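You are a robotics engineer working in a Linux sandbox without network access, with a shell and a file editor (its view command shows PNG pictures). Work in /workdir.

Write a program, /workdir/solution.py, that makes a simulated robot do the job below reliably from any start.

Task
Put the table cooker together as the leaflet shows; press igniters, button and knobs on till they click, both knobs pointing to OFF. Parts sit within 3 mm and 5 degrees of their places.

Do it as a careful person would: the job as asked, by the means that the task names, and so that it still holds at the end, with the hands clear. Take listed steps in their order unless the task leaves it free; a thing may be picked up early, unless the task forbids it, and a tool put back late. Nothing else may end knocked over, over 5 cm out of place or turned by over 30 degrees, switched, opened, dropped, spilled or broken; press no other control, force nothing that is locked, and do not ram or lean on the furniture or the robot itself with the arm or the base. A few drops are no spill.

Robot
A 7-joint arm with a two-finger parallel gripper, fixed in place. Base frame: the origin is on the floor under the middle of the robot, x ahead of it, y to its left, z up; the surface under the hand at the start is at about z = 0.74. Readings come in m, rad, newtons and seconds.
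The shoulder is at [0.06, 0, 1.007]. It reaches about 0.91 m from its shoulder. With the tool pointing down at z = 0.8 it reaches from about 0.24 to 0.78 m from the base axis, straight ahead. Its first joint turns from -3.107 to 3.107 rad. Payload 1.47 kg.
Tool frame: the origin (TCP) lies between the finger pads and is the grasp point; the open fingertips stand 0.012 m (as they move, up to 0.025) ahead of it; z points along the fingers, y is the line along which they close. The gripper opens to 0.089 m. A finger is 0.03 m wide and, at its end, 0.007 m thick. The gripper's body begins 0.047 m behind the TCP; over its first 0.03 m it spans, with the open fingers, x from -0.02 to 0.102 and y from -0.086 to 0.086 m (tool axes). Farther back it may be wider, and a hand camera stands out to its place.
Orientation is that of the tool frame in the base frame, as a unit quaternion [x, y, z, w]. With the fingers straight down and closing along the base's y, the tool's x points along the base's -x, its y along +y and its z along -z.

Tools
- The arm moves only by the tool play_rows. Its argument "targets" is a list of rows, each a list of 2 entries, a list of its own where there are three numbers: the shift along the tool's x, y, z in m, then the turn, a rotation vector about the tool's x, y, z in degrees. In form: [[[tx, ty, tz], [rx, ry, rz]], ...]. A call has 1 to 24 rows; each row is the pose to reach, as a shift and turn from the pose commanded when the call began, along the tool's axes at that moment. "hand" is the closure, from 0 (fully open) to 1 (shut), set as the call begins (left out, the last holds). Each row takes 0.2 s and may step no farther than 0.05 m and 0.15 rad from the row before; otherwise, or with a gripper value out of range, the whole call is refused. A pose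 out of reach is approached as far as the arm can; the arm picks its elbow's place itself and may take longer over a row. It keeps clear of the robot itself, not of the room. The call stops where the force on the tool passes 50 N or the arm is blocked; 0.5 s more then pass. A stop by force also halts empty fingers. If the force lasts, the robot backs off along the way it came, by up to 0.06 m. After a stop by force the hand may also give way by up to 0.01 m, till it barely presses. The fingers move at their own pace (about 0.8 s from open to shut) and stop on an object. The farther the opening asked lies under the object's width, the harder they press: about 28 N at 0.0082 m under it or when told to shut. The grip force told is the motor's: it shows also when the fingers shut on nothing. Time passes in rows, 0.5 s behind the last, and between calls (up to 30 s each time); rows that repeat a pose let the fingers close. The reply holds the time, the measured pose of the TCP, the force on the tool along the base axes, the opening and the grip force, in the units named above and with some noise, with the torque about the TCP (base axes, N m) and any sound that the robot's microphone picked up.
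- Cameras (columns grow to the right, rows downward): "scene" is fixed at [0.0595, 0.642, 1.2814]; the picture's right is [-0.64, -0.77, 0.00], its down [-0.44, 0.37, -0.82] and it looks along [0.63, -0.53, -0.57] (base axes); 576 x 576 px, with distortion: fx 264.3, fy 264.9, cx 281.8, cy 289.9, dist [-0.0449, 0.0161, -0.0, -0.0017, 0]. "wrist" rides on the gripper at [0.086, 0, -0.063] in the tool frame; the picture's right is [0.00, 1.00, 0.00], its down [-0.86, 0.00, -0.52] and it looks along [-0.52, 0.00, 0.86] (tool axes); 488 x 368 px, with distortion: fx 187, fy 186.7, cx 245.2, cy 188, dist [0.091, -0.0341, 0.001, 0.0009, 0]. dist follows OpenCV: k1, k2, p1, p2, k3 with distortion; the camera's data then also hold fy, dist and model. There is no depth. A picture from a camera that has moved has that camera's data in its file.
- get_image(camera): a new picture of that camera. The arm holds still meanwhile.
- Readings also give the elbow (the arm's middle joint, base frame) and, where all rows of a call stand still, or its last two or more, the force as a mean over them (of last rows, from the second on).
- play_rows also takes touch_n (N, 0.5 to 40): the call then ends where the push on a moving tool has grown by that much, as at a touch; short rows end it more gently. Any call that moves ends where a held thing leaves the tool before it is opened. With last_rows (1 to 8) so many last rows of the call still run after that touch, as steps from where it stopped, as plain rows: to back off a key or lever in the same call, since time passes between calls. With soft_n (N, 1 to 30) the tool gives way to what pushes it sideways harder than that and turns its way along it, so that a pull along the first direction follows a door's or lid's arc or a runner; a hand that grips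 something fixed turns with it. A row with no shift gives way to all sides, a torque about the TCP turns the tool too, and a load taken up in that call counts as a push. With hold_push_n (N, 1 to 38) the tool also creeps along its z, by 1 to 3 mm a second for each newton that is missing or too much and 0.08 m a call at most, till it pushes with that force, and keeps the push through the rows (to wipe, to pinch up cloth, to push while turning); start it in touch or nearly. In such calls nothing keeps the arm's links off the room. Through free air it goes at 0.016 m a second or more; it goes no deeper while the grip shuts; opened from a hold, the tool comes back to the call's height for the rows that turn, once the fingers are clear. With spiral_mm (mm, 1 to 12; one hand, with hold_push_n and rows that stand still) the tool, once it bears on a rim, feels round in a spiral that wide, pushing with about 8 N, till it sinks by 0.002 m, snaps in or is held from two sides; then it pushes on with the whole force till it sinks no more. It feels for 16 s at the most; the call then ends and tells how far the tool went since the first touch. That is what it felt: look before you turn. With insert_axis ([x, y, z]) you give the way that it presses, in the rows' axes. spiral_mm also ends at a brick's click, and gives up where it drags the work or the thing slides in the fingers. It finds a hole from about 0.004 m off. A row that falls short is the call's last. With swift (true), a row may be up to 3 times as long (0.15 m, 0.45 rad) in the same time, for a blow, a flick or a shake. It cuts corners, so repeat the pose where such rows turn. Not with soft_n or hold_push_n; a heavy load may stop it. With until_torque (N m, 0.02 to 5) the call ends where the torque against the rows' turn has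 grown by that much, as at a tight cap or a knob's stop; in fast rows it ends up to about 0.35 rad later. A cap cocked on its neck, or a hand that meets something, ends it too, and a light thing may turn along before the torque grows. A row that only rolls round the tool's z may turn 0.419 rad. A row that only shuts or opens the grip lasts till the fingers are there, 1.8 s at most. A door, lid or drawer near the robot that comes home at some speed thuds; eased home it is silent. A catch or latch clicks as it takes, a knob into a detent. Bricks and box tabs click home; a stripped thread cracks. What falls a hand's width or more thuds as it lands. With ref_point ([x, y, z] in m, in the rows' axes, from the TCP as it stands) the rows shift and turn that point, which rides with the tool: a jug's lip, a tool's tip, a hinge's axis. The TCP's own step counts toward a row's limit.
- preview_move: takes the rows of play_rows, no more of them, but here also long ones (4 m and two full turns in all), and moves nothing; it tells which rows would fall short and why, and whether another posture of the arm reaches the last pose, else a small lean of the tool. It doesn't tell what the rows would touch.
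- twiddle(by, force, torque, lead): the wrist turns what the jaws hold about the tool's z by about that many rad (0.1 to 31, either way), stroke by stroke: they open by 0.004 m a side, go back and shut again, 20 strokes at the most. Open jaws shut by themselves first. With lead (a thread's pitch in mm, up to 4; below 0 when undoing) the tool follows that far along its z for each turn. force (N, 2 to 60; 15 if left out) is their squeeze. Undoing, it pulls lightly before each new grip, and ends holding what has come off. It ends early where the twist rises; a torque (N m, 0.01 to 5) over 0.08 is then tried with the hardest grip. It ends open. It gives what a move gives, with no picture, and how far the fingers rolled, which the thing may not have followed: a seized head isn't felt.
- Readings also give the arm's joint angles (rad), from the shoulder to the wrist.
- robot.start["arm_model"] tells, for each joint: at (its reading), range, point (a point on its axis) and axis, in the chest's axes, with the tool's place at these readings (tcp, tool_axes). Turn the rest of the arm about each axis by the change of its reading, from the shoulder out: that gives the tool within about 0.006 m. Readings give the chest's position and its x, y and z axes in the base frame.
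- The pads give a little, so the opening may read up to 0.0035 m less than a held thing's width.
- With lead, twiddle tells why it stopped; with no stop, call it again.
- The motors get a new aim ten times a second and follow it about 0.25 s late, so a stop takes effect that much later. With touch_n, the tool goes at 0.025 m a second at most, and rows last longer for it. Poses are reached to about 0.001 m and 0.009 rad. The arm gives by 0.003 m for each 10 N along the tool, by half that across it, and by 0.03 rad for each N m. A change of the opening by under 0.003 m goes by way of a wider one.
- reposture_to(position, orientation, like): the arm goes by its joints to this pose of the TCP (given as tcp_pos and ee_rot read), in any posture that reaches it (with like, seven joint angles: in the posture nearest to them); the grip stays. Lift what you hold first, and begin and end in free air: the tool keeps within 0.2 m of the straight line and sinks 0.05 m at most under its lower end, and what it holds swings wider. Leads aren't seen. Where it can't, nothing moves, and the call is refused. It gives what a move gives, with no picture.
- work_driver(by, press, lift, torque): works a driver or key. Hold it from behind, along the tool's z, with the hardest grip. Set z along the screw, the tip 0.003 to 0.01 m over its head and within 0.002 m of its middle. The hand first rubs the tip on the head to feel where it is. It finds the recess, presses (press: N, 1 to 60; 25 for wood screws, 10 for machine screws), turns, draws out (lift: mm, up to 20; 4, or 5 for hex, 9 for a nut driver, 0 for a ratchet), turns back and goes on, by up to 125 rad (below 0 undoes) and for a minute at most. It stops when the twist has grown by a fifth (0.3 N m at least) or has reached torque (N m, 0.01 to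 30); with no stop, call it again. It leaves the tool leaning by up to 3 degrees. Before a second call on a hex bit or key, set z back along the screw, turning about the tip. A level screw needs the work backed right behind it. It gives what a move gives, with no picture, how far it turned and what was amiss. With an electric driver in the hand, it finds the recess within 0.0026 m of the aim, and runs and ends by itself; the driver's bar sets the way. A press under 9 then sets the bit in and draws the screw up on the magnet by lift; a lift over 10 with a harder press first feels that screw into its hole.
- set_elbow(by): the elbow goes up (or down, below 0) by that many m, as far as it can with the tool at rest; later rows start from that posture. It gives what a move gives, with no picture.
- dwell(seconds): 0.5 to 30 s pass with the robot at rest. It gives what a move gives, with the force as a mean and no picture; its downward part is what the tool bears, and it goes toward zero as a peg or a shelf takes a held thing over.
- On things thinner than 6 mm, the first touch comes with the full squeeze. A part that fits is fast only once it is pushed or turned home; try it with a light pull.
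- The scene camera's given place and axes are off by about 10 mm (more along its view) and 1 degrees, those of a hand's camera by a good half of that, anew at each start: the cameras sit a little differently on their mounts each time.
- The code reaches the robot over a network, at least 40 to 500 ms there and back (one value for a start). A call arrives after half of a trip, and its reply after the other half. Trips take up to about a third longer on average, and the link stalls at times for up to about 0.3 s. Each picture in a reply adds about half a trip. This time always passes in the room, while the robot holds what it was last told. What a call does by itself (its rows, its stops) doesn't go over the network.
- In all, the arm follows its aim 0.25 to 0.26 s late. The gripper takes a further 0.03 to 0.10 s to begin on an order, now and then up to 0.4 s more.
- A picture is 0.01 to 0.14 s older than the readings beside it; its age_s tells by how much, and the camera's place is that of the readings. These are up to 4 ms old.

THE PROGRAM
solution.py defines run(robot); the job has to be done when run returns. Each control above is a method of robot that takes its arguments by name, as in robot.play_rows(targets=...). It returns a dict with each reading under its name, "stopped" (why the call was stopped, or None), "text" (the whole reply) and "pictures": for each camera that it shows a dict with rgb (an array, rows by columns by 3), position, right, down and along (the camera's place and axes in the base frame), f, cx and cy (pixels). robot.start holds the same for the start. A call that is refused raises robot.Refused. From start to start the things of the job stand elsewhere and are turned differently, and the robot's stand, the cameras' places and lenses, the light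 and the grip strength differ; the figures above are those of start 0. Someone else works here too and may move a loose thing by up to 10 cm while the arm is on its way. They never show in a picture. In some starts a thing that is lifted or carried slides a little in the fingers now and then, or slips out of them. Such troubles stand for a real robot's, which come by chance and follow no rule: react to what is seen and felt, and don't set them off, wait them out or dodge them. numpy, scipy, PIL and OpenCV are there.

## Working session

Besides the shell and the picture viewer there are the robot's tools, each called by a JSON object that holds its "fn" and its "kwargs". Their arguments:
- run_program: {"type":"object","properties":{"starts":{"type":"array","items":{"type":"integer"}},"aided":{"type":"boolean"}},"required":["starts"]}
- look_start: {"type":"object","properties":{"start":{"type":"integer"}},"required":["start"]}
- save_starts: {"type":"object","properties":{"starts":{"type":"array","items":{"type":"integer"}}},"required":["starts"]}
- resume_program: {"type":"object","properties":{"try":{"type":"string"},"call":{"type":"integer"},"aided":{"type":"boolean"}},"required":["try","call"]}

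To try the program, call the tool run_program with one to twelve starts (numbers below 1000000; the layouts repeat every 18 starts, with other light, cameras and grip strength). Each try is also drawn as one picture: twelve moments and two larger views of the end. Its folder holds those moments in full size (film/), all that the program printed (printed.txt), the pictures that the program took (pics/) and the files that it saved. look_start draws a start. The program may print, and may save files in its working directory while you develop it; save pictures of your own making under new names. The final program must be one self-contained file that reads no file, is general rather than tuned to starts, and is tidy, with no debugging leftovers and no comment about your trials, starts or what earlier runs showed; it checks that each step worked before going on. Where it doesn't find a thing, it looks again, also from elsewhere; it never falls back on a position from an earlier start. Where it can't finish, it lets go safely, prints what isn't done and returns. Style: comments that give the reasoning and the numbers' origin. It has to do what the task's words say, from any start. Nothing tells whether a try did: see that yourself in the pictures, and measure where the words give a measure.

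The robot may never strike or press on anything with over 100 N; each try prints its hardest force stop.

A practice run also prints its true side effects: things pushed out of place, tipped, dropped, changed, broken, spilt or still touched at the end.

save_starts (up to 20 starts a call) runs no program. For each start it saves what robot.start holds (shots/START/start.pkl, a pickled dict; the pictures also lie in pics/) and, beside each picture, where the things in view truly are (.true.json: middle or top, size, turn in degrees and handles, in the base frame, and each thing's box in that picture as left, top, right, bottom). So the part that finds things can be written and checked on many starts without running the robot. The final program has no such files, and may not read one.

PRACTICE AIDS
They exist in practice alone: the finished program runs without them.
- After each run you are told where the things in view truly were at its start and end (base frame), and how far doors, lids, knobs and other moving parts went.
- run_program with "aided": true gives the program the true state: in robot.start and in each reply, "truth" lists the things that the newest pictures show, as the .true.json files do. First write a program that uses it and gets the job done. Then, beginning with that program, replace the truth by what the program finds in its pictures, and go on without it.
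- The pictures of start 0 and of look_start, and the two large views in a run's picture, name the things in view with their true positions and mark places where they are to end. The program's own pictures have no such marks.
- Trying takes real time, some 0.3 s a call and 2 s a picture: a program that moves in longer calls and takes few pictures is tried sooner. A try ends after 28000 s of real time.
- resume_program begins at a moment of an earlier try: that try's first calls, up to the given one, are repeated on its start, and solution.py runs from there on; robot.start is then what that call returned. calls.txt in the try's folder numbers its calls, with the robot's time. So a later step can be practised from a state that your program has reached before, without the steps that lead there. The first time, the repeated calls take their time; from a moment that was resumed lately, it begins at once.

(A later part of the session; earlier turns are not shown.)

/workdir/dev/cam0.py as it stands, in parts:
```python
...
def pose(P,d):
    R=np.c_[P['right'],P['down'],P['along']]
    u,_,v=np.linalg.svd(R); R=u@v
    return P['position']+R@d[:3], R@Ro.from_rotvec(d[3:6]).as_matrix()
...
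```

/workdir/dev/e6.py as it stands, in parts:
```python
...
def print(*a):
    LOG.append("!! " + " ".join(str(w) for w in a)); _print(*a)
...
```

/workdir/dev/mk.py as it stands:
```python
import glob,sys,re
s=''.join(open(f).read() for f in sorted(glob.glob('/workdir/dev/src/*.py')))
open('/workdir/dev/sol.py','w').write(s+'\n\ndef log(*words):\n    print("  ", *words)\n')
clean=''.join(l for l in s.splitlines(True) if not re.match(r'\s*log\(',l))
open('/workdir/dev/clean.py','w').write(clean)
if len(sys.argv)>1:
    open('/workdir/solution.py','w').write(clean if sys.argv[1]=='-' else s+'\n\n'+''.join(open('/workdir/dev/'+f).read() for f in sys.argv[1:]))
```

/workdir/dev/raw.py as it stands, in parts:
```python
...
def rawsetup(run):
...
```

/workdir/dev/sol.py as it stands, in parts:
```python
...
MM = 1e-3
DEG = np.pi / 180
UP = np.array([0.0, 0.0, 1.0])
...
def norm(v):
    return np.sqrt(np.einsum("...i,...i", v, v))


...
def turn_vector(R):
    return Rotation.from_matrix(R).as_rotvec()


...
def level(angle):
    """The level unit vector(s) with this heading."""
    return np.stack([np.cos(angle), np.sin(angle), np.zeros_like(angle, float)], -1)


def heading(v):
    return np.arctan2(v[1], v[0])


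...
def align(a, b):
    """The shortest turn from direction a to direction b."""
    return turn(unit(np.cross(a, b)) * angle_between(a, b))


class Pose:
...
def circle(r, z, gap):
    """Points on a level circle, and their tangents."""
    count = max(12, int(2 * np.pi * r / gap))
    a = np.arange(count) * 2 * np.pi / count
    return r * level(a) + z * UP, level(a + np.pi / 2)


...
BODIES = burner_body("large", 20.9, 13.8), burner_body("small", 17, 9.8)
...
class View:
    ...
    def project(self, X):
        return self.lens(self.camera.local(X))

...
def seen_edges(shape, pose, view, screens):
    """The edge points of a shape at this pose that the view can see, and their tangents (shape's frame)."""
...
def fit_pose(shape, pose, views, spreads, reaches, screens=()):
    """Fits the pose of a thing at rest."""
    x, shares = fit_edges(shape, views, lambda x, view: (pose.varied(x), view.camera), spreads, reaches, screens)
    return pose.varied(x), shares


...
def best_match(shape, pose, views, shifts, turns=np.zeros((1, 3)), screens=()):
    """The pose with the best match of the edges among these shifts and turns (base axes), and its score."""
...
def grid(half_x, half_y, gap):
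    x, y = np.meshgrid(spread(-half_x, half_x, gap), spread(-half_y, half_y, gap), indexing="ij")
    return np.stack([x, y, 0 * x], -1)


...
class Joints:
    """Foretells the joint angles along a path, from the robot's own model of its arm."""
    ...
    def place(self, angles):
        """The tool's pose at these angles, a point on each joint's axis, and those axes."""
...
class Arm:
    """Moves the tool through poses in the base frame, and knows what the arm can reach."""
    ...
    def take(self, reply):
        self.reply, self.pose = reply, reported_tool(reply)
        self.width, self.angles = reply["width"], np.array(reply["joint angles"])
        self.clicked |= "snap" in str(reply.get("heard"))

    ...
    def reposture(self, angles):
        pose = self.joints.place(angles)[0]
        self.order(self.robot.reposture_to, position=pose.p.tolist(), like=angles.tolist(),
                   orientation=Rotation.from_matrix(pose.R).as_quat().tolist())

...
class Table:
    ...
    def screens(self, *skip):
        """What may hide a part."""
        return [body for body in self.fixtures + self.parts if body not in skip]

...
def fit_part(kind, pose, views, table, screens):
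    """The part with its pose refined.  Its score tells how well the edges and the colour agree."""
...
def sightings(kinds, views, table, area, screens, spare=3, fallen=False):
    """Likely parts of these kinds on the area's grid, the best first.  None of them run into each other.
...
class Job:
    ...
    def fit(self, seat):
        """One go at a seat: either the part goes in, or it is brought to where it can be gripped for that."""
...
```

View /workdir/view/a.png

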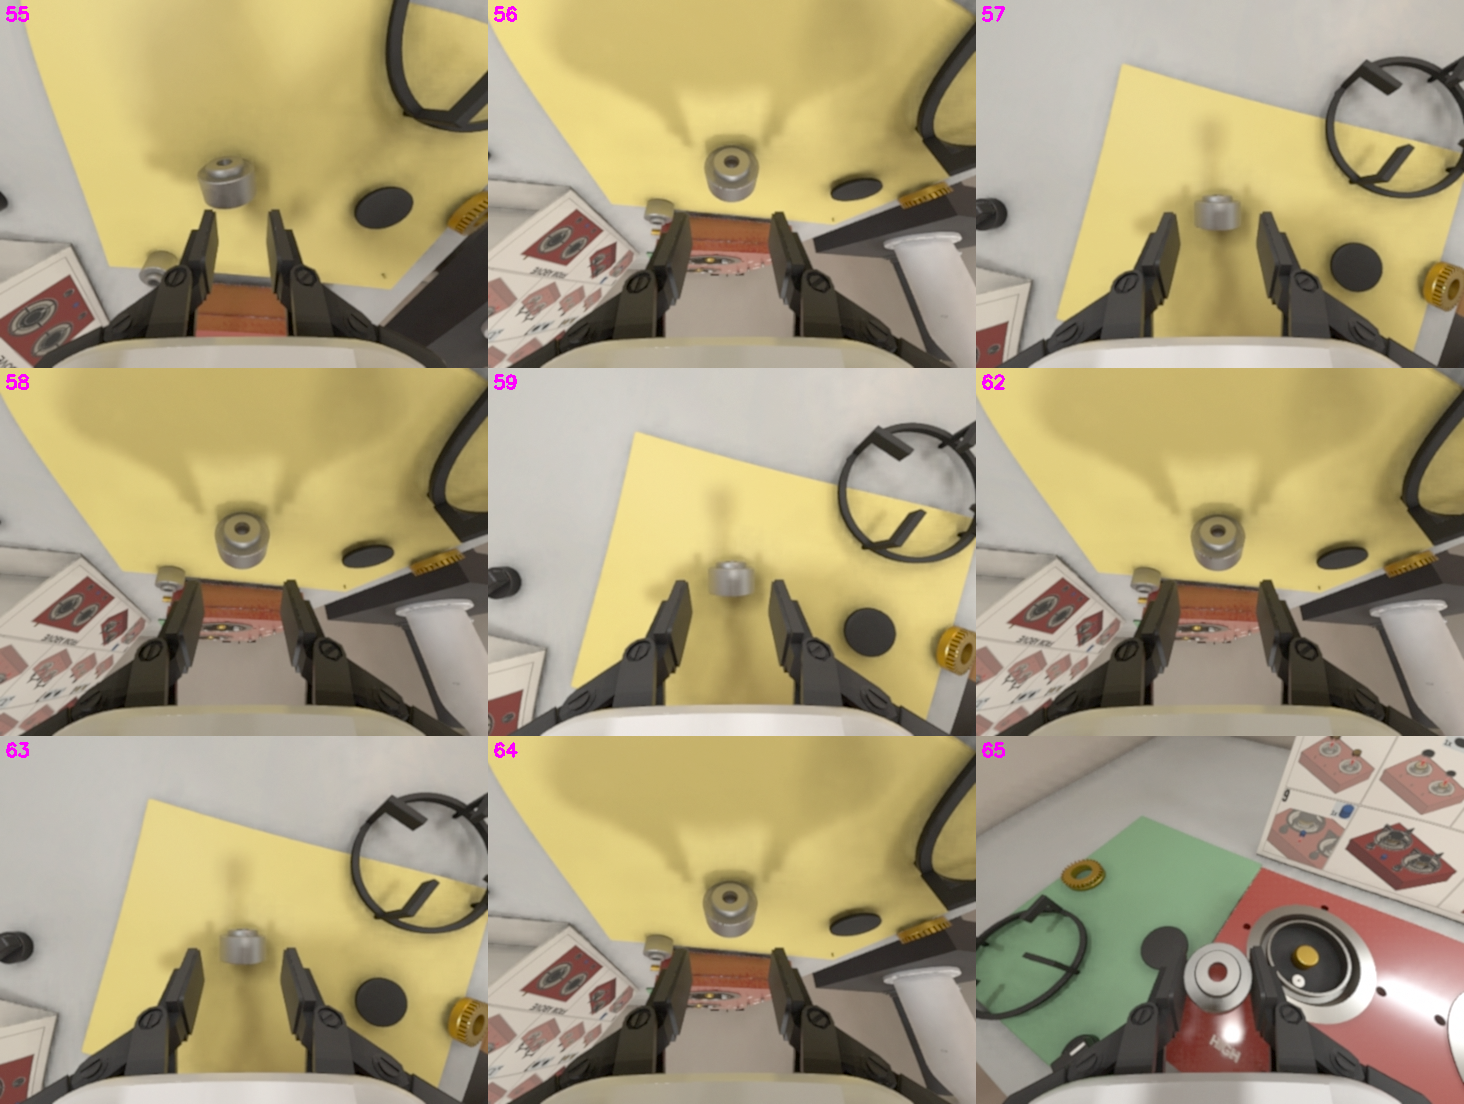

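```bash
cd /workdir/dev; cat short.py drop.py; cat src/b_models.py | sed -n 1,194p
```

```text
import resource
_spot, N = spot_cooker, [0]
def spot_cooker(views, z):
    pose, score = _spot(views, z); N[0] += 1
    log("spot", np.round(pose.p, 3), round(score, 2))
    return (pose.shifted(np.array([-0.03, 0.07, 0])) if N[0] == 1 else pose), score
_survey = Job.survey
def _survey2(self, *a, **k):
    _survey(self, *a, **k)
    self.table.cooker.pose = self.table.cooker.pose @ Pose([0.05, 0.03, 0]); self.seats = self.seats[:2]
    _print("rss", resource.getrusage(resource.RUSAGE_SELF).ru_maxrss // 1024)
Job.survey = _survey2
_carry = Job.carry
RNG, DROPPED = [None], set()
def _carry2(self, plan, lift):
    seat = self.open_seats[0]
    if RNG[0] is None: RNG[0] = np.random.default_rng(int(abs(self.robot.start["ft_force"][0]) * 1e3 + abs(self.table.frame.p[1]) * 1e6))
    rng = RNG[0]
    if seat not in DROPPED and rng.random() < 0.4: DROPPED.add(seat)
    if seat not in DROPPED and norm(plan.goal.p - self.seat_pose(seat).p) < 0.01:
        DROPPED.add(seat)
        away = unit((self.arm.pose.p - plan.goal.p) * [1, 1, 0])
        off = spin(rng.uniform(-0.6, 0.6)) @ away * rng.uniform(0.012, 0.05)
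        self.mover.travel((plan.goal @ self.mover.grip.tool).raised(lift + rng.uniform(0.0, 0.012)).shifted(off))
        self.mover.held.pose = self.arm.pose @ self.mover.grip.part
        self.arm.set_hand(self.mover.grip.opening(0.008))
        self.arm.look()
        log("DROP", seat.name, np.round(off / MM), [(t["centre"], t["tilt"]) for t in self.arm.reply.get("truth") or [] if t["name"] == seat.kind.name])
        raise Lost("dropped on purpose")
    return _carry(self, plan, lift)
Job.carry = _carry2
_look3 = Arm.look
def _look4(self):
    view = _look3(self)
    if self.robot.truth: self.reply = dict(self.reply, truth=self.robot.truth[-1][1])
    return view
Arm.look = _look4
_assemble = Job.assemble
def _assemble2(self):
    while True:
        try:
            return _assemble(self)
        except Hopeless as error:
            if not self.open_seats: raise
            seat = self.open_seats[0]
            print("GAVE UP", seat.name, error)
            self.withdraw(); self.seats.remove(seat)
            if seat.kind in BODIES + CROWNS:
                self.seats = [s for s in self.seats if s.part or s.kind not in CROWNS + CAPS or s.pose.p[1] * seat.pose.p[1] < 0]
Job.assemble = _assemble2


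# ------------------------------------------------------------------- models
# The cooker's frame lies in the middle of its top plate: x to the back, y to the left, z up.

TABLE_Z = 0.74          # given; the calibration measures it anew
COOKER_HEIGHT = 0.060
BOARD_HEIGHT = 0.008
WELL_X, WELL_Y = 22, 85
PIN_X = WELL_X - 28.5   # the igniter's pin stands in front of the jet
STEM_X = -82            # the stems of the knobs and of the button
FLOOR = -14             # of the wells
FOOT_CIRCLE = 63.5      # the four holes that take a pan support's feet
QUARTERS = np.arange(4) * np.pi / 2
SIDES = (1, -1)


def cooker_shape():
    solids = [Box(-110, 110, -170, 170, -60, FLOOR), Box(110, 124, -136, -124, -45, -30),
              Box(-110, WELL_X - 48, -170, 170, FLOOR, 0), Box(WELL_X + 48, 110, -170, 170, FLOOR, 0),
              Box(-110, 110, -37, 37, FLOOR, 0), Tube(0, 3, 0, 8, (STEM_X, 0))]
    circles = []
    for side in SIDES:
        well = (WELL_X, side * WELL_Y)
        solids += [Box(-110, 110, side * (WELL_Y + 48), side * 170, FLOOR, 0), Tube(47.3, 70, FLOOR, 0, well),
                   Tube(0, 1.5, FLOOR, FLOOR + 9, (PIN_X, side * WELL_Y)),
                   Tube(0, 3, 0, 8, (STEM_X, side * WELL_Y)), Tube(0, 9 + 1.5 * side, FLOOR, 2, well)]
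        circles.append((47.3, 0, *well))
        circles += [(4, 0, *(well + FOOT_CIRCLE * level(a)[:2])) for a in QUARTERS]
    rim = outline([(110, 170, 0), (-110, 170, 0), (-110, -170, 0), (110, -170, 0), (110, 170, 0)])
    return Shape(solids, circles, rim, gap=5)


COOKER = cooker_shape()

# The leaflet is a sheet of 420 x 300 mm that leans back by 30 degrees on a prop.  Its frame lies
# in the middle of its lower edge, with x to the back.
LEAFLET_LEAN = turn([0, 30 * DEG, 0])


def leaflet_shape(half):
    """The sheet, its flat foot and the space of its prop."""
    solids = [Box(0, 4, -half, half, 0, 300, LEAFLET_LEAN), Box(0, 195, -210, 210, 0, 4),
              Box(0, 45, -165, 165, 0, 255, turn([0, 40 * DEG, 0])), Box(40, 195, -165, 165, 0, 60)]
    rim = outline([(0, 210, 0), (0, 210, 300), (0, -210, 300), (0, -210, 0), (0, 210, 0)], LEAFLET_LEAN)
    return Shape(solids, lines=rim, gap=8)


LEAFLET = leaflet_shape(210)
# The middles of its eleven red drawings, in mm along the sheet (to the left, upward).
DRAWINGS = [(s, h) for s in (148, 50, -50, -150) for h in (218, 130)] + [(148, 45), (25, 48), (-125, 46)]


def fingertip(width):
    """How far the fingertips stand ahead of the TCP: their 55 mm links swing from 12 mm to 25 mm."""
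    return 0.012 + np.sqrt(0.055 ** 2 - (width / 2 - 0.009) ** 2) - 0.042


BOARD = Shape([Box(-175, 175, -130, 130, 0, 8)],
              lines=outline([(175, 130, 8), (-175, 130, 8), (-175, -130, 8), (175, -130, 8), (175, 130, 8)]), gap=8)


def gripper_shape(width):
    """The hand in the tool frame, as boxes around what the scene camera shows of it."""
    tip, half = fingertip(width) / MM, width / 2 / MM
    solids = [Box(-30, 30, -53, 53, -72, -100), Box(-38, 38, -50, 50, -100, -175),
              Box(70, 104, -20, 20, -47, -95), Box(30, 80, -7, 7, -80, -130)]
    for s in SIDES:
        solids += [Box(-15, 15, s * half, s * (half + 7), tip, tip - 19),
                   Box(-15.5, 15.5, s * half, s * (half + 13), tip - 19, tip - 44),
                   Box(-20, 20, s * max(half - 12, 0), s * (half + 24), tip - 44, tip - 58),
                   Box(-20, 20, 0, s * (half + 42), tip - 58, tip - 100)]
    return Shape(solids)


def drip_ring():
    solids = [Tube(35.4, 37.6, 0, 12.7), Tube(37.6, 46, 0, 2), Tube(45.9, 46.5, 0, 10.5), Tube(45.9, 57.8, 10.5, 12.5)]
    return Shape(solids, [(35.4, 0), (35.4, 12.7), (37.6, 12.7), (45.9, 12.5), (57.8, 12.2)], gap=5)


def pan_support():
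    solids, lines = [Tube(60.5, 66.2, 8.5, 13)], []
    for a in QUARTERS:
        solids += [Box(34, 67, -2.8, 2.8, 31.6, 41, spin(a)), Box(61, 67, -2.8, 2.8, 13, 31.6, spin(a)),
                   Tube(0, 2.5, 0, 8.5, FOOT_CIRCLE * level(a)[:2])]
        lines += plate([(61, 13), (61, 31.6), (34, 31.6), (34, 41), (67, 41), (67, 13)], 2.8, spin(a))
    return Shape(solids, [(60.5, 8.5), (60.5, 13), (66.2, 8.5), (66.2, 13)], lines, gap=5)


def gas_knob():
    bar = plate([(-14.7, 8.2), (-14.7, 20.6), (14.7, 20.6), (14.7, 8.2)], 5.6)
    bar += [outline([(x, -5.6, 20.6), (x, 5.6, 20.6)])[0] for x in (-14.7, 14.7)]
    return Shape([Tube(0, 15.7, 0, 8.2), Box(-14.7, 14.7, -5.6, 5.6, 8.2, 20.6)], [(15.7, 0), (15.7, 8.2)], bar)


# Colours against the bare table's in the same light, as logarithms of green, red : green and green : blue,
# each with its spreads.
WHITE = (0.33, 0, 0), (0.2, 0.1, 0.12)
METAL = (0.05, 0.02, 0.03), (0.45, 0.1, 0.14)
BRASS = (0.03, 0.2, 0.87), (0.7, 0.2, 0.42)
BLACK = (-1.0, 0, 0.03), (0.4, 0.12, 0.2)
BLUE = (-0.2, -0.36, -0.45), (0.4, 0.2, 0.2)
BOARD_COLOURS = ((-0.15, -0.25, 0.22), (0.6, 0.1, 0.1)), ((0.3, 0.05, 0.48), (0.6, 0.12, 0.14))
GROUNDS = np.array([(0, 0, 0)] + [colour[0] for colour in BOARD_COLOURS])
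LIGHT = -0.8, 0.15  # from deep in the hand's shadow to the brightest part of the table

ALL_ROUND = np.arange(24) * 15 * DEG


class Pinch:
    """A way to take a part: the pads close along one of the headings on a spot of this width.  The spot lies
    at height z, and by aside (along the closing line, across it) off the part's axis.  The fingers' lowest
    corner goes one of the depths below the spot; the first is the best."""

    def __init__(self, width, z, depths, headings=ALL_ROUND, aside=(0, 0), cost=0.0):
        self.width, self.depths, self.headings, self.cost = width * MM, np.array(depths) * MM, headings, cost
        self.spot = np.array([*aside, z]) * MM


class Kind:
    """A sort of part.  It stands on its frame's origin with z up, on a foot of this radius.  Its colour
    shows on the circle face (r, z).  Unless it is round, it looks the same after a turn by period."""

    def __init__(self, name, count, shape, colour, face, foot, pinches, period=0):
        self.name, self.count, self.shape, self.colour, self.pinches = name, count, shape, colour, pinches
        self.face, self.foot, self.period = circle(*np.array(face) * MM, 0.02)[0], foot * MM, period
        self.round_shape = Shape([s for s in shape.solids if isinstance(s, Tube)], shape.circles, gap=shape.gap / MM)
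        self.barrel = max(self.round_shape.solids, key=lambda tube: tube.r1)  # its widest stretch
        self.small = bool(shape.radius < 0.04)                   # it may come to rest at any tilt
        self.disc = self.small and bool(shape.height < shape.radius)

    def coloured(self, pose):
        """Points that show its colour at this pose."""
        if pose.lying:
            top = 0.75 * self.barrel.r1 * unit(pose.R[2] * [1, 1, 0])
            return pose(top + np.outer(np.linspace(self.barrel.z0, self.barrel.z1, 8)[1:-1], UP))
        return pose(self.face)


def burner_body(size, r, neck):
    shape = Shape([Tube(0, r, 0, 21.5), Tube(5.6, neck, 21.5, 27)],
                  [(r, 0.3), (r, 21.5), (neck, 21.5), (neck - 0.7, 27), (5.6, 27)])
    return Kind(f"{size} burner body", 1, shape, METAL, ((r + neck) / 2, 21.5), r, [Pinch(2 * r, 19.5, (6, 9, 4))])


def flame_crown(size, r, bore):
    shape = Shape([Tube(bore, r, 0, 11.9)], [(r, 0.1), (r, 11.7), (bore, 11.9), (bore, 0)])
    return Kind(f"{size} flame crown", 1, shape, BRASS, (bore + 3.5, 11.9), r - 1, [Pinch(2 * r, 9, (6, 7.3, 4.5))])


def flame_cap(size, r, spigot):
    shape = Shape([Tube(0, spigot, 0, 7), Tube(0, r, 7, 10.4)], [(r - 0.1, 7), (r + 0.1, 10.4)])
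    return Kind(f"{size} flame cap", 1, shape, BLACK, (0.75 * r, 10.4), spigot, [Pinch(2 * r, 8.8, (4, 5.5, 7))])


IGNITER = Kind("igniter", 2, Shape([Tube(0, 5.1, 0, 17.8), Tube(0, 0.8, 17.8, 21)], [(5.1, 0.2), (5.1, 17.8)], gap=1.5),
               WHITE, (2.8, 17.8), 5.1, [Pinch(10.2, 15.5, (7, 9, 5))])
# The ring is wider than the jaws: one finger goes into its hole, the other outside of its flange.
RING = Kind("drip ring", 2, drip_ring(), METAL, (52, 12.5), 46, [Pinch(25.5, 11.5, (5, 7, 9.8), aside=(45, 0))])
BODIES = burner_body("large", 20.9, 13.8), burner_body("small", 17, 9.8)
CROWNS = flame_crown("large", 28, 14.5), flame_crown("small", 22, 10.5)
CAPS = flame_cap("large", 28.8, 13.5), flame_cap("small", 22.8, 9.5)
SUPPORT = Kind("pan support", 2, pan_support(), BLACK, (63.3, 13), 63.5,
               [Pinch(5.6, 37, (9, 12, 6), QUARTERS, aside=(0, 50))], np.pi / 2)
# A knob's white mark points along its x.  It is taken across its bar, or else by the bar's ends.
KNOB = Kind("gas knob", 2, gas_knob(), BLACK, (11, 10), 15.7,
            [Pinch(11.2, 18, (7.5, 6, 4.5), QUARTERS[1::2]), Pinch(29.4, 18, (7.5, 6), QUARTERS[::2], cost=0.35)],
            np.pi)
BUTTON = Kind("spark button", 1, Shape([Tube(0, 9.7, 0, 14)], [(9.7, 0.6), (9.7, 14)], gap=2),
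              BLUE, (5, 14), 9.7, [Pinch(19.8, 11.5, (7.5, 9, 5))])
KINDS = (SUPPORT, RING, *CROWNS, *CAPS, *BODIES, KNOB, BUTTON, IGNITER)


class Seat:
    """A part's place in the cooker's frame.  If it misses its hole, it comes to rest higher by entry."""

    def __init__(self, kind, x, side, z, entry, clicks=False):
        self.kind, self.entry, self.clicks = kind, entry * MM, clicks
        self.part, self.attempts, self.tried = None, 0, []  # what sits here; the tool's poses in the attempts
        self.pose = Pose(np.array([x, side * WELL_Y, z]) * MM)
        self.name = {1: "left ", 0: "", -1: "right "}[side if kind.count > 1 else 0] + kind.name
        # OFF is printed behind each knob, along the cooker's x.
        self.yaws = {KNOB: [0.0], SUPPORT: QUARTERS}.get(kind, ALL_ROUND)


def leaflet_steps():
    """The leaflet's steps 2 to 9 in their order; the large burner is the left one."""
    def pair(kinds, x, z, entry, clicks=False):
        return [Seat(kind, x, side, z, entry, clicks) for kind, side in zip(kinds, SIDES)]

    return (pair([IGNITER] * 2, PIN_X, FLOOR, 9, clicks=True) + pair([RING] * 2, WELL_X, -11, 11)
            + pair(BODIES, WELL_X, FLOOR, 15) + pair(CROWNS, WELL_X, 8, 5.5) + pair(CAPS, WELL_X, 14, 6)
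            + pair([SUPPORT] * 2, WELL_X, -7.5, 7.5) + pair([KNOB] * 2, STEM_X, 0, 8, clicks=True)
            + [Seat(BUTTON, STEM_X, 0, 0, 8, clicks=True)])
```

```bash
cd /workdir/dev; export OMP_NUM_THREADS=1 OPENBLAS_NUM_THREADS=1; cat > /tmp/a2.py <<'E'
from raw import *
start,mount,W,table=rawsetup('021_start102')
W=[None]+W
kind=BODIES[0]
point=np.array([0.52,-0.16,0.77])
area=point+grid(0.05,0.05,1.5*MM)
f=sightings([kind],W[53:56],table,area,table.screens(),8,fallen=True)
for p in f: print(np.round(p.middle,4),round(p.pose.tilt/DEG),round(heading(p.pose.axis)/DEG),round(p.score,2),len(p.views))
part=f[0]
for i in range(56,65):
    view=W[i]; screens=table.screens()
    st = best_match(part.shape, part.pose, [view], grid(4 * MM, 4 * MM, 0.8 * MM), screens=screens)[0]
    seen = fit_part(part.kind, part.pose, [view] + part.views[:2], table, screens)
    alt=None
    if norm(st.p - part.pose.p) > 2.5 * MM:
        alt=fit_part(part.kind, st, [view], table, screens)
        seen = max(seen, alt, key=lambda fit: fit.score)
    print(i,np.round(seen.middle,4),round(seen.pose.tilt/DEG),round(heading(seen.pose.axis)/DEG),round(seen.score,2),len(seen.views),np.round((seen.pose.p-part.pose.p)/MM,1),np.round(turn_vector(seen.pose.R@part.pose.R.T)/DEG,1),alt and round(alt.score,2))
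    part=seen
E
PYTHONPATH=.:$PYTHONPATH timeout 560 python3 /tmp/a2.py
```

```text
[ 0.543  -0.1997  0.7686] 90 -75 0.47 3
56 [ 0.5414 -0.1941  0.7692] 88 105 0.58 3 [  5.5 -20.5   0.1] [-165.9  -45.6   46.2] None
57 [ 0.5427 -0.1987  0.7689] 93 -75 0.6 3 [-5.9 21.5  0.9] [-166.3  -47.6   46.5] None
58 [ 0.5413 -0.1933  0.7686] 87 105 0.72 3 [  5.6 -20.7  -1.7] [167.1  47.  -46.7] None
59 [ 0.5426 -0.1988  0.7686] 90 -75 0.62 3 [-5.6 20.6  0.7] [165.5  44.7 -46.1] None
60 [ 0.5414 -0.1937  0.7687] 90 105 0.64 3 [  5.8 -21.    0. ] [167.8  45.1 -46.8] None
61 [ 0.5427 -0.1987  0.7686] 90 -75 0.63 3 [-5.7 21.1 -0. ] [167.7  45.5 -46.8] None
62 [ 0.5413 -0.1934  0.7686] 90 105 0.67 3 [  5.7 -20.8  -0. ] [167.6  45.9 -46.8] None
63 [ 0.5426 -0.1986  0.7686] 90 -75 0.64 3 [-5.9 20.9  0. ] [-167.6  -46.1   46.8] None
64 [ 0.5412 -0.1936  0.7686] 90 105 0.67 3 [  5.8 -21.1  -0.1] [-167.6  -45.8   46.8] None
```

```bash
cd /workdir/dev; cat src/c_camera.py | sed -n 95,263p
```

```text
        mask = np.ones(self.rgb.shape[:2], np.uint8)
        for solid in self.hand.solids if self.mount else ():
            X = self.mount.camera.local(solid.surface(10 * MM))
            X = X[X[:, 2] > 0.3 * norm(X)]
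            if len(X):
                cv2.fillConvexPoly(mask, cv2.convexHull(self.lens(X).round().astype(np.int32)), 0)
        return cv2.erode(mask, np.ones((5, 5), np.uint8), borderValue=0).astype(np.float32)

    @property
    def colour(self):
        return self.rgb.astype(np.float32)

    @cached_property
    def shades(self):
        """Logarithms of green, red : green and green : blue.  A shadow or a colour cast only shifts them."""
        r, g, b = np.moveaxis(np.log(cv2.GaussianBlur(self.colour, (0, 0), 0.6) + 6), 2, 0)
        return np.stack([g, r - g, g - b], -1)

    @cached_property
    def tone(self):
        """Square roots of the colours, scaled to 255: an edge in a shadow then counts nearly as much."""
        return cv2.GaussianBlur(16 * np.sqrt(self.colour + 4), (0, 0), 0.6)

    @property
    def gradients(self):
        return [cv2.Scharr(self.tone, cv2.CV_32F, *axis, scale=1 / 32) for axis in ((1, 0), (0, 1))]

    @cached_property
    def grain(self):
        """The gradient that counts as no edge: most of a picture is smooth, so its median is noise."""
        gx, gy = self.gradients
        return max(1.2, 2 * float(np.median(np.sqrt((gx * gx + gy * gy).sum(2)))))

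    @cached_property
    def field(self):
        """Edge directions as vectors at twice their angle, so that the sign of the contrast drops out;
        they reach length 1 on any clear edge, and are widened to forgive a pixel of misfit."""
        gx, gy = self.gradients
        tensor = np.stack([(gx * gx - gy * gy).sum(2), (2 * gx * gy).sum(2), (gx * gx + gy * gy).sum(2)], -1)
        tensor = cv2.GaussianBlur(tensor, (0, 0), 0.7)
        return tensor[..., :2] / (tensor[..., 2:] + (2.5 * self.grain) ** 2)

    @cached_property
    def redness(self):
        """0 to 1.  The enamel has twice as much red as green and about as much blue as green;
        wood, brass and the yellow board all lack blue."""
        r, g, b = np.moveaxis(cv2.GaussianBlur(self.colour, (0, 0), 0.8) + 8, 2, 0)
        return np.clip((np.log(r / g) - 0.8 * np.abs(np.log(g / b)) - 0.12) / 0.3, 0, 1)


# ------------------------------------------------------------- edge fitting

def seen_edges(shape, pose, view, screens):
    """The edge points of a shape at this pose that the view can see, and their tangents (shape's frame)."""
    points, tangents = shape.edges(pose.local(view.camera.p))
    world = pose(points)
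    keep = view.within(view.project(world))
    for screen in [*screens, *([Body(view.hand, view.tool)] if view.mount else [])]:
        keep &= ~screen.hides(world, view.camera.p)
    return points[keep], tangents[keep], keep.mean() if len(keep) else 0.0


def image_normals(view, in_camera, points, tangents):
    pixels = view.lens(in_camera(points))
    along = unit(view.lens(in_camera(points + 0.2 * MM * tangents)) - pixels)
    return pixels, along[:, ::-1] * [1, -1]


def find_edges(view, pixels, normals, reach):
    """For each pixel, the offset along its normal to the best edge within reach, and whether there is one."""
    steps = np.arange(-np.ceil(2 * reach) - 2, np.ceil(2 * reach) + 3) / 2
    profile = sample(view.tone, pixels[:, None] + steps[:, None] * normals[:, None], cv2.INTER_CUBIC)
    slope, steps = norm(profile[:, 2:] - profile[:, :-2]), steps[1:-1]
    before, peak, after = slope[:, :-2], slope[:, 1:-1], slope[:, 2:]
    merit = np.sqrt(peak) * np.exp(-0.5 * (steps[1:-1] / reach) ** 2) * ((peak >= before) & (peak >= after))
    best = np.arange(len(pixels)), merit.argmax(1)
    before, peak, after = before[best], peak[best], after[best]
    offsets = steps[1:-1][best[1]] + 0.25 * (before - after) / np.minimum(before - 2 * peak + after, -1e-6)
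    field = sample(view.field, pixels + np.clip(offsets, -reach, reach)[:, None] * normals)
    parallel = (unit(field) * doubled(normals)).sum(1) > 0.6  # within 27 degrees
    return offsets, (merit[best] > 0) & (peak > 1.5 * view.grain) & parallel


def doubled(normals):
    return np.stack([normals[:, 0] ** 2 - normals[:, 1] ** 2, 2 * normals[:, 0] * normals[:, 1]], -1)


def fit_edges(shape, views, model, spreads, reaches, screens=()):
    """Fits the parameters x of model(x, view) -> (shape's pose, camera's pose) to the edges in the views.

    x starts at 0 and is held there by the spreads (its standard deviations).  The edges are searched anew
    within each of the reaches (pixels).  Returns x and, for each view, the share of the visible edge
    points that lie on an edge of the picture and the share of the edges that is visible.
    """
    spreads = np.asarray(spreads, float)
    x = np.zeros(len(spreads))

    def in_camera(x, view):
        pose, camera = model(x, view)
        return camera.inverse() @ pose

    for reach in (*reaches, None):
        found, shares = [], []
        for view in views:
            relative = in_camera(x, view)
            points, tangents, visible = seen_edges(shape, view.camera @ relative, view, screens)
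            pixels, normals = image_normals(view, relative, points, tangents)
            offsets, good = find_edges(view, pixels, normals, reach or 1.0)
            found.append((view, points[good], (pixels + offsets[:, None] * normals)[good], normals[good]))
            shares.append(((good & (np.abs(offsets) < 0.75)).sum() / (len(good) + 2), visible))
        if reach is None:
            return x, np.array(shares)

        def misfit(x):
            return np.concatenate([((view.lens(in_camera(x, view)(points)) - pixels) * normals).sum(1)
                                   for view, points, pixels, normals in found])

        errors = misfit(x)
        slopes = np.column_stack([(misfit(x + step) - errors) / 0.01 for step in np.diag(0.01 * spreads)])
        step = np.zeros(len(x))
        for _ in range(4):  # Cauchy weights, so that the edges of other things hardly pull
            weighted = slopes.T / (1 + ((errors + slopes @ step) / (0.3 * reach)) ** 2)
            step = -np.linalg.solve(weighted @ slopes + np.eye(len(x)), weighted @ errors + x / spreads)
        x = x + step * spreads


def fit_pose(shape, pose, views, spreads, reaches, screens=()):
    """Fits the pose of a thing at rest."""
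    x, shares = fit_edges(shape, views, lambda x, view: (pose.varied(x), view.camera), spreads, reaches, screens)
    return pose.varied(x), shares


def edge_scores(shape, pose, view, shifts, screens=(), count=90):
    """How well the edges match (about 0 in clutter, up to 1) at each small shift of the pose, and the
    share of them that is in sight.  The outline is projected once and slid over the picture."""
    points, tangents = shape.edges(pose.local(view.camera.p))
    some = np.linspace(0, len(points) - 1, min(count, len(points))).astype(int)
    points, tangents = points[some], tangents[some]
    clear = np.ones(len(points), bool)
    for screen in screens if len(points) else ():
        clear &= ~screen.hides(pose(points), view.camera.p)
    pixels, normals = image_normals(view, view.camera.inverse() @ pose, points[clear], tangents[clear])
    slopes = (view.project(pose(points[clear]) + MM * np.eye(3)[:, None]) - pixels) / MM
    pixels = pixels + np.tensordot(shifts, slopes, 1)
    free = sample(view.free, pixels, cv2.INTER_NEAREST)
    match = (sample(view.field, pixels) * doubled(normals)).sum(2)
    return (match * free).sum(1) / max(len(points), 1), free.sum(1) / max(len(points), 1)


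def best_match(shape, pose, views, shifts, turns=np.zeros((1, 3)), screens=()):
    """The pose with the best match of the edges among these shifts and turns (base axes), and its score."""
    shifts, best = shifts.reshape(-1, 3), (-np.inf, pose)
    middle = pose(shape.bounds[1][2] / 2 * UP)
    for vector in turns:
        turned = Pose(middle + turn(vector) @ (pose.p - middle), turn(vector) @ pose.R)
        match, seen = np.sum([edge_scores(shape, turned, view, shifts, screens, 160) for view in views], 0)
        scores = match / np.maximum(seen, 0.4)
        if scores.max() > best[0]:
            best = scores.max(), turned.shifted(shifts[scores.argmax()])
    return best[::-1]


def turns_about(axis, span, gap):
    return spread(-span * DEG, span * DEG, gap * DEG)[:, None] * axis


def grid(half_x, half_y, gap):
    x, y = np.meshgrid(spread(-half_x, half_x, gap), spread(-half_y, half_y, gap), indexing="ij")
    return np.stack([x, y, 0 * x], -1)
```

```bash
cd /workdir/dev; export OMP_NUM_THREADS=1 OPENBLAS_NUM_THREADS=1; cat > /tmp/a2.py <<'E'
from raw import *
start,mount,W,table=rawsetup('021_start102')
W=[None]+W
kind=BODIES[0]; screens=table.screens()
def mk(mid,h):
    R=align(UP,level(h*DEG)); return Pose(np.array(mid)-kind.shape.height/2*R[:,2],R)
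V=[W[i] for i in (53,54,55,56,57,58)]
I=[]
for pose in (mk([0.5426,-0.1987,0.7686],-75),mk([0.5414,-0.1937,0.7687],105)):
    p,sh=fit_pose(kind.shape,pose,V,[0.004,0.004,0.0002,0.002,0.002,0.1],(3,2,1.5,1),screens)
    print(np.round(sh.T,2))
    for v in V:
        u=v.project(p(0.0135*UP)); z=4; size=40
        im=(255*(v.rgb[...,::-1]/255.)**0.75).astype('u1')
        im=cv2.resize(cv2.getRectSubPix(im,(2*size,2*size),tuple(u.tolist())),None,fx=3,fy=3,interpolation=cv2.INTER_CUBIC)
        for q in v.project(p(seen_edges(kind.shape,p,v,screens)[0])): cv2.circle(im,tuple(np.round((q-u+size)*3).astype(int).tolist()),1,(0,0,255),-1)
        I.append(im)
cv2.imwrite('/workdir/view/a.png',np.vstack([np.hstack(I[:6]),np.hstack(I[6:])]))
E
PYTHONPATH=.:$PYTHONPATH timeout 560 python3 /tmp/a2.py
```

```text
[[0.37 0.3  0.68 0.72 0.63 0.72]
 [1.   1.   1.   1.   1.   1.  ]]
[[0.41 0.35 0.85 0.7  0.53 0.73]
 [1.   1.   1.   1.   1.   1.  ]]
```

View /workdir/view/a.png

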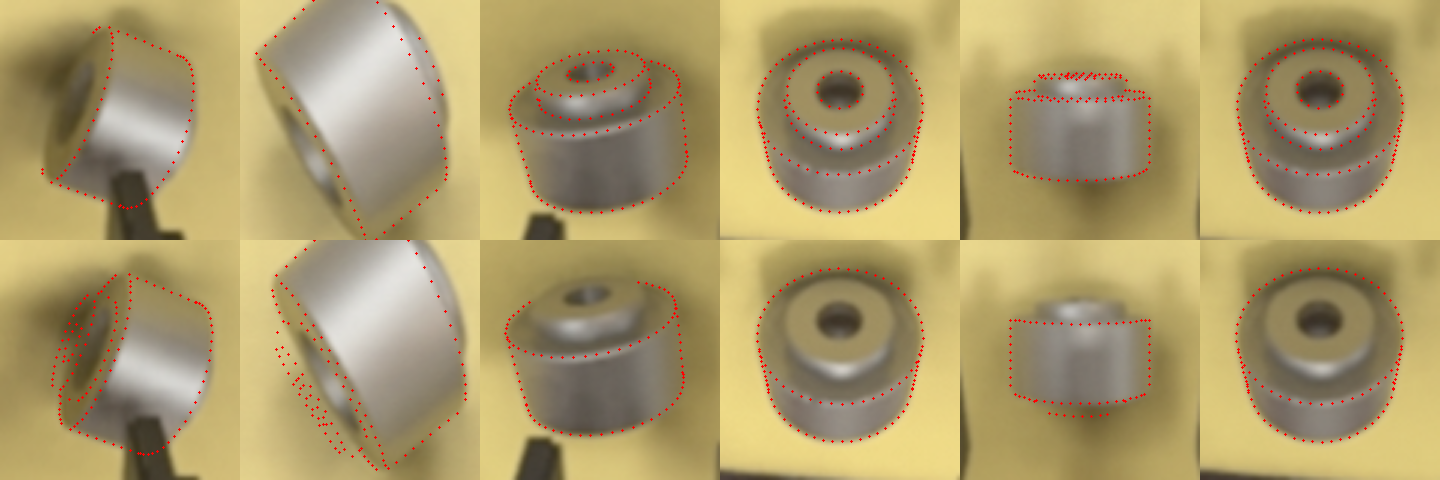

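```bash
cd /workdir/dev; cat > /tmp/probe.py <<'E'
import pickle
def run(robot):
    s = robot.start
    print({k: s.get(k) for k in ("tcp_pos", "ee_rot", "joint angles", "elbow", "width")}, list(s))
    pickle.dump(s, open("s.pkl", "wb"))
E
cp /tmp/probe.py ../solution.py
```

```text
(no output)
```

{"fn": "resume_program", "kwargs": {"try": "021_start102", "call": 243}}

```text
start 102: the program ran to its end; ended at 656 s after 0 calls; force stops 0; side effects: none; picture: runs/023_start102/film.png
truly, at the start (base frame, m): table cooker middle [0.505, 0.134, 0.774], turned -90.0 degrees; drip ring middle [0.621, 0.585, 0.754], turned 154.0 degrees; large burner body middle [0.729, 0.442, 0.753], turned -178.0 degrees; large flame crown middle [0.502, 0.543, 0.754], turned -88.0 degrees; large flame cap middle [0.467, 0.364, 0.754], turned -90.0 degrees; pan support middle [0.379, 0.496, 0.769], turned 13.0 degrees; drip ring middle [0.574, -0.319, 0.753], turned 167.0 degrees; small burner body middle [0.607, -0.07, 0.761], turned -90.0 degrees; small flame crown middle [0.317, -0.183, 0.753], turned 111.0 degrees; small flame cap middle [0.404, -0.179, 0.754], turned -57.0 degrees; pan support middle [0.4, -0.317, 0.765], turned -23.0 degrees; igniter middle [0.605, 0.43, 0.758], turned -3.0 degrees; gas knob middle [0.344, 0.366, 0.759], turned -108.0 degrees; igniter middle [0.315, 0.098, 0.75], turned 118.0 degrees; gas knob middle [0.761, -0.134, 0.751], turned -42.0 degrees; spark button middle [0.348, 0.204, 0.747], turned -120.0 degrees
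truly, at the end (base frame, m): table cooker middle [0.505, 0.134, 0.774], turned -90.0 degrees; drip ring middle [0.608, 0.438, 0.754], turned 147.0 degrees; large burner body middle [0.711, 0.449, 0.753], turned -170.0 degrees; large flame crown middle [0.502, 0.543, 0.754], turned -88.0 degrees; large flame cap middle [0.467, 0.364, 0.754], turned -90.0 degrees; pan support middle [0.379, 0.496, 0.769], turned 13.0 degrees; drip ring middle [0.52, 0.219, 0.795], turned -133.0 degrees; small burner body middle [0.607, -0.07, 0.761], turned -90.0 degrees; small flame crown middle [0.317, -0.183, 0.753], turned 111.0 degrees; small flame cap middle [0.404, -0.179, 0.754], turned -57.0 degrees; pan support middle [0.4, -0.317, 0.765], turned -23.0 degrees; igniter middle [0.491, 0.049, 0.797], turned -50.0 degrees; gas knob middle [0.344, 0.366, 0.759], turned -108.0 degrees; igniter middle [0.491, 0.219, 0.797], turned 103.0 degrees; gas knob middle [0.761, -0.134, 0.751], turned -42.0 degrees; spark button middle [0.348, 0.204, 0.747], turned -120.0 degrees
{'tcp_pos': [0.3777, 0.0989, 1.0043], 'ee_rot': [0.989, 0.146, 0.0, 0.0], 'joint angles': [-2.147, 0.597, 2.578, 2.384, -0.318, 1.293, 0.309], 'elbow': [0.0137, -0.1239, 1.2747], 'width': 0.0} ['stopped', 'text', 'time_s', 'tcp_pos', 'ee_rot', 'ft_force', 'moment', 'width', 'finger_force', 'joint angles', 'elbow', "joints allow a turn about the tool's z of", 'chest position', 'chest axes', 'pictures', 'arm_model']
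```

```bash
cd /workdir/dev; cat > probe.py <<'E'
def log(*w): pass
def run(robot):
    s = robot.start
    arm = Arm.__new__(Arm); arm.robot = robot; arm.joints = Joints(s); arm.clicked = False; arm.take(s)
    home = arm.angles.copy(); b = 0.29
    def go(name, q):
        q = np.array(q, float)
        try:
            t = arm.reply["time_s"]; arm.reposture(q); print(name, "OK", np.round(arm.pose.p, 2), np.round(arm.angles, 1), round(arm.reply["time_s"] - t, 1)); return True
        except NoWay as e:
            print(name, "refused", np.round(arm.joints.place(q)[0].p, 2)); return False
    for j2, j4 in ((-0.5, 2.4), (-0.5, 2.0), (-0.25, 2.2), (-0.25, 1.8), (0, 2.0), (0, 1.6), (-0.8, 2.4), (-0.5, 2.55)):
        if go((j2, j4), [b, j2, 0, j4, 0, np.pi - j2 - j4, 0]):
            if not go("back", home): break
E
python3 mk.py probe.py
```

```text
(no output)
```

{"fn": "resume_program", "kwargs": {"try": "021_start102", "call": 243}}

```text
start 102: the program ran to its end; ended at 683 s after 16 calls; force stops 0; side effects: none; picture: runs/024_start102/film.png
truly, at the start (base frame, m): table cooker middle [0.505, 0.134, 0.774], turned -90.0 degrees; drip ring middle [0.621, 0.585, 0.754], turned 154.0 degrees; large burner body middle [0.729, 0.442, 0.753], turned -178.0 degrees; large flame crown middle [0.502, 0.543, 0.754], turned -88.0 degrees; large flame cap middle [0.467, 0.364, 0.754], turned -90.0 degrees; pan support middle [0.379, 0.496, 0.769], turned 13.0 degrees; drip ring middle [0.574, -0.319, 0.753], turned 167.0 degrees; small burner body middle [0.607, -0.07, 0.761], turned -90.0 degrees; small flame crown middle [0.317, -0.183, 0.753], turned 111.0 degrees; small flame cap middle [0.404, -0.179, 0.754], turned -57.0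 degrees; pan support middle [0.4, -0.317, 0.765], turned -23.0 degrees; igniter middle [0.605, 0.43, 0.758], turned -3.0 degrees; gas knob middle [0.344, 0.366, 0.759], turned -108.0 degrees; igniter middle [0.315, 0.098, 0.75], turned 118.0 degrees; gas knob middle [0.761, -0.134, 0.751], turned -42.0 degrees; spark button middle [0.348, 0.204, 0.747], turned -120.0 degrees
truly, at the end (base frame, m): table cooker middle [0.505, 0.134, 0.774], turned -90.0 degrees; drip ring middle [0.608, 0.438, 0.754], turned 147.0 degrees; large burner body middle [0.711, 0.449, 0.753], turned -170.0 degrees; large flame crown middle [0.502, 0.543, 0.754], turned -88.0 degrees; large flame cap middle [0.467, 0.364, 0.754], turned -90.0 degrees; pan support middle [0.379, 0.496, 0.769], turned 13.0 degrees; drip ring middle [0.52, 0.219, 0.795], turned -133.0 degrees; small burner body middle [0.607, -0.07, 0.761], turned -90.0 degrees; small flame crown middle [0.317, -0.183, 0.753], turned 111.0 degrees; small flame cap middle [0.404, -0.179, 0.754], turned -57.0 degrees; pan support middle [0.4, -0.317, 0.765], turned -23.0 degrees; igniter middle [0.491, 0.049, 0.797], turned -50.0 degrees; gas knob middle [0.344, 0.366, 0.759], turned -108.0 degrees; igniter middle [0.491, 0.219, 0.797], turned 103.0 degrees; gas knob middle [0.761, -0.134, 0.751], turned -42.0 degrees; spark button middle [0.348, 0.204, 0.747], turned -120.0 degrees
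(-0.5, 2.4) OK [0.35 0.33 0.96] [-0.4  1.4  2.   2.1 -1.2  1.9 -2. ] 3.7
back OK [0.35 0.33 0.96] [-0.4  1.5  2.1  2.  -1.3  2.  -2. ] 1.1
(-0.5, 2.0) OK [0.34 0.32 1.1 ] [-0.4  1.1  2.2  1.7 -1.   2.  -2. ] 1.5
back OK [0.35 0.33 0.96] [-0.4  1.5  2.   2.  -1.3  2.  -2. ] 1.5
(-0.25, 2.2) OK [0.42 0.35 0.95] [-0.3  1.5  2.   1.8 -1.4  2.  -2.1] 1.2
back OK [0.35 0.33 0.96] [-0.4  1.5  2.1  2.  -1.3  2.  -2. ] 1.4
(-0.25, 1.8) OK [0.41 0.35 1.09] [-0.2  1.2  2.1  1.5 -1.2  2.1 -2.2] 1.7
back OK [0.35 0.33 0.96] [-0.4  1.5  2.   2.  -1.3  2.  -2. ] 1.6
(0, 2.0) OK [0.49 0.37 0.93] [-0.2  1.4  1.9  1.6 -1.4  1.9 -2.3] 1.6
back OK [0.35 0.33 0.96] [-0.4  1.5  2.1  2.  -1.3  2.  -2. ] 1.5
(0, 1.6) OK [0.49 0.37 1.07] [-0.   1.2  2.   1.2 -1.4  2.1 -2.4] 2.0
back OK [0.35 0.33 0.96] [-0.4  1.5  2.   2.  -1.3  2.  -2. ] 2.0
(-0.8, 2.4) OK [0.27 0.3  1.02] [-0.8  0.9  2.2  2.2 -0.7  1.5 -2.1] 1.7
back OK [0.35 0.33 0.96] [-0.4  1.5  2.   2.  -1.3  2.  -2. ] 1.8
(-0.5, 2.55) OK [0.34 0.32 0.91] [-0.5  1.5  1.9  2.2 -1.3  1.8 -2. ] 1.2
back OK [0.35 0.33 0.96] [-0.4  1.5  2.   2.  -1.3  2.  -2. ] 1.2
```

```bash
cd /workdir/dev; sed -i 's/arm.joints = Joints(s)/import pickle; arm.joints = Joints(pickle.load(open("\/workdir\/shots\/102\/start.pkl","rb")))/' probe.py; python3 mk.py probe.py
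```

```text
(no output)
```

{"fn": "resume_program", "kwargs": {"try": "021_start102", "call": 243}}

```text
start 102: the program ran to its end; ended at 721 s after 16 calls; force stops 0; side effects: none; picture: runs/025_start102/film.png
truly, at the start (base frame, m): table cooker middle [0.505, 0.134, 0.774], turned -90.0 degrees; drip ring middle [0.621, 0.585, 0.754], turned 154.0 degrees; large burner body middle [0.729, 0.442, 0.753], turned -178.0 degrees; large flame crown middle [0.502, 0.543, 0.754], turned -88.0 degrees; large flame cap middle [0.467, 0.364, 0.754], turned -90.0 degrees; pan support middle [0.379, 0.496, 0.769], turned 13.0 degrees; drip ring middle [0.574, -0.319, 0.753], turned 167.0 degrees; small burner body middle [0.607, -0.07, 0.761], turned -90.0 degrees; small flame crown middle [0.317, -0.183, 0.753], turned 111.0 degrees; small flame cap middle [0.404, -0.179, 0.754], turned -57.0 degrees; pan support middle [0.4, -0.317, 0.765], turned -23.0 degrees; igniter middle [0.605, 0.43, 0.758], turned -3.0 degrees; gas knob middle [0.344, 0.366, 0.759], turned -108.0 degrees; igniter middle [0.315, 0.098, 0.75], turned 118.0 degrees; gas knob middle [0.761, -0.134, 0.751], turned -42.0 degrees; spark button middle [0.348, 0.204, 0.747], turned -120.0 degrees
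truly, at the end (base frame, m): table cooker middle [0.505, 0.134, 0.774], turned -90.0 degrees; drip ring middle [0.608, 0.438, 0.754], turned 147.0 degrees; large burner body middle [0.711, 0.449, 0.753], turned -170.0 degrees; large flame crown middle [0.502, 0.543, 0.754], turned -88.0 degrees; large flame cap middle [0.467, 0.364, 0.754], turned -90.0 degrees; pan support middle [0.379, 0.496, 0.769], turned 13.0 degrees; drip ring middle [0.52, 0.219, 0.795], turned -133.0 degrees; small burner body middle [0.607, -0.07, 0.761], turned -90.0 degrees; small flame crown middle [0.317, -0.183, 0.753], turned 111.0 degrees; small flame cap middle [0.404, -0.179, 0.754], turned -57.0 degrees; pan support middle [0.4, -0.317, 0.765], turned -23.0 degrees; igniter middle [0.491, 0.049, 0.797], turned -50.0 degrees; gas knob middle [0.344, 0.366, 0.759], turned -108.0 degrees; igniter middle [0.491, 0.219, 0.797], turned 103.0 degrees; gas knob middle [0.761, -0.134, 0.751], turned -42.0 degrees; spark button middle [0.348, 0.204, 0.747], turned -120.0 degrees
(-0.5, 2.4) OK [0.38 0.09 1.  ] [ 0.3 -0.5  0.   2.4  0.   1.2 -0. ] 4.2
back OK [0.38 0.1  1.  ] [-2.1  0.6  2.5  2.4 -0.4  1.3  0.4] 5.4
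(-0.5, 2.0) OK [0.36 0.09 1.14] [ 0.3 -0.5  0.   2.   0.   1.6 -0. ] 4.0
back OK [0.38 0.1  1.  ] [-2.1  0.6  2.5  2.4 -0.4  1.3  0.4] 3.9
(-0.25, 2.2) OK [0.44 0.12 1.  ] [ 0.3 -0.2  0.   2.2  0.   1.2 -0. ] 3.9
back OK [0.38 0.1  1.  ] [-2.1  0.6  2.5  2.4 -0.4  1.3  0.4] 4.0
(-0.25, 1.8) OK [0.44 0.11 1.14] [ 0.3 -0.2  0.   1.8  0.   1.6 -0. ] 3.9
back OK [0.38 0.1  1.  ] [-2.1  0.6  2.5  2.4 -0.4  1.3  0.4] 4.1
(0, 2.0) OK [0.51 0.14 0.98] [ 0.1  0.   0.2  2.  -0.   1.1  0. ] 3.9
back OK [0.38 0.1  1.  ] [-2.1  0.6  2.5  2.4 -0.4  1.3  0.4] 3.7
(0, 1.6) OK [0.51 0.14 1.12] [ 0.   0.   0.3  1.6 -0.   1.5  0. ] 3.8
back OK [0.38 0.1  1.  ] [-2.1  0.6  2.5  2.4 -0.4  1.3  0.4] 3.8
(-0.8, 2.4) OK [0.3  0.07 1.07] [ 0.3 -0.8  0.   2.4  0.   1.5 -0. ] 4.9
back OK [0.38 0.1  1.  ] [-2.1  0.6  2.5  2.4 -0.4  1.3  0.4] 3.9
(-0.5, 2.55) OK [0.37 0.09 0.95] [ 0.3 -0.5  0.   2.6  0.   1.1  0. ] 3.8
back OK [0.38 0.1  1.  ] [-2.1  0.6  2.5  2.4 -0.4  1.3  0.4] 4.0
```

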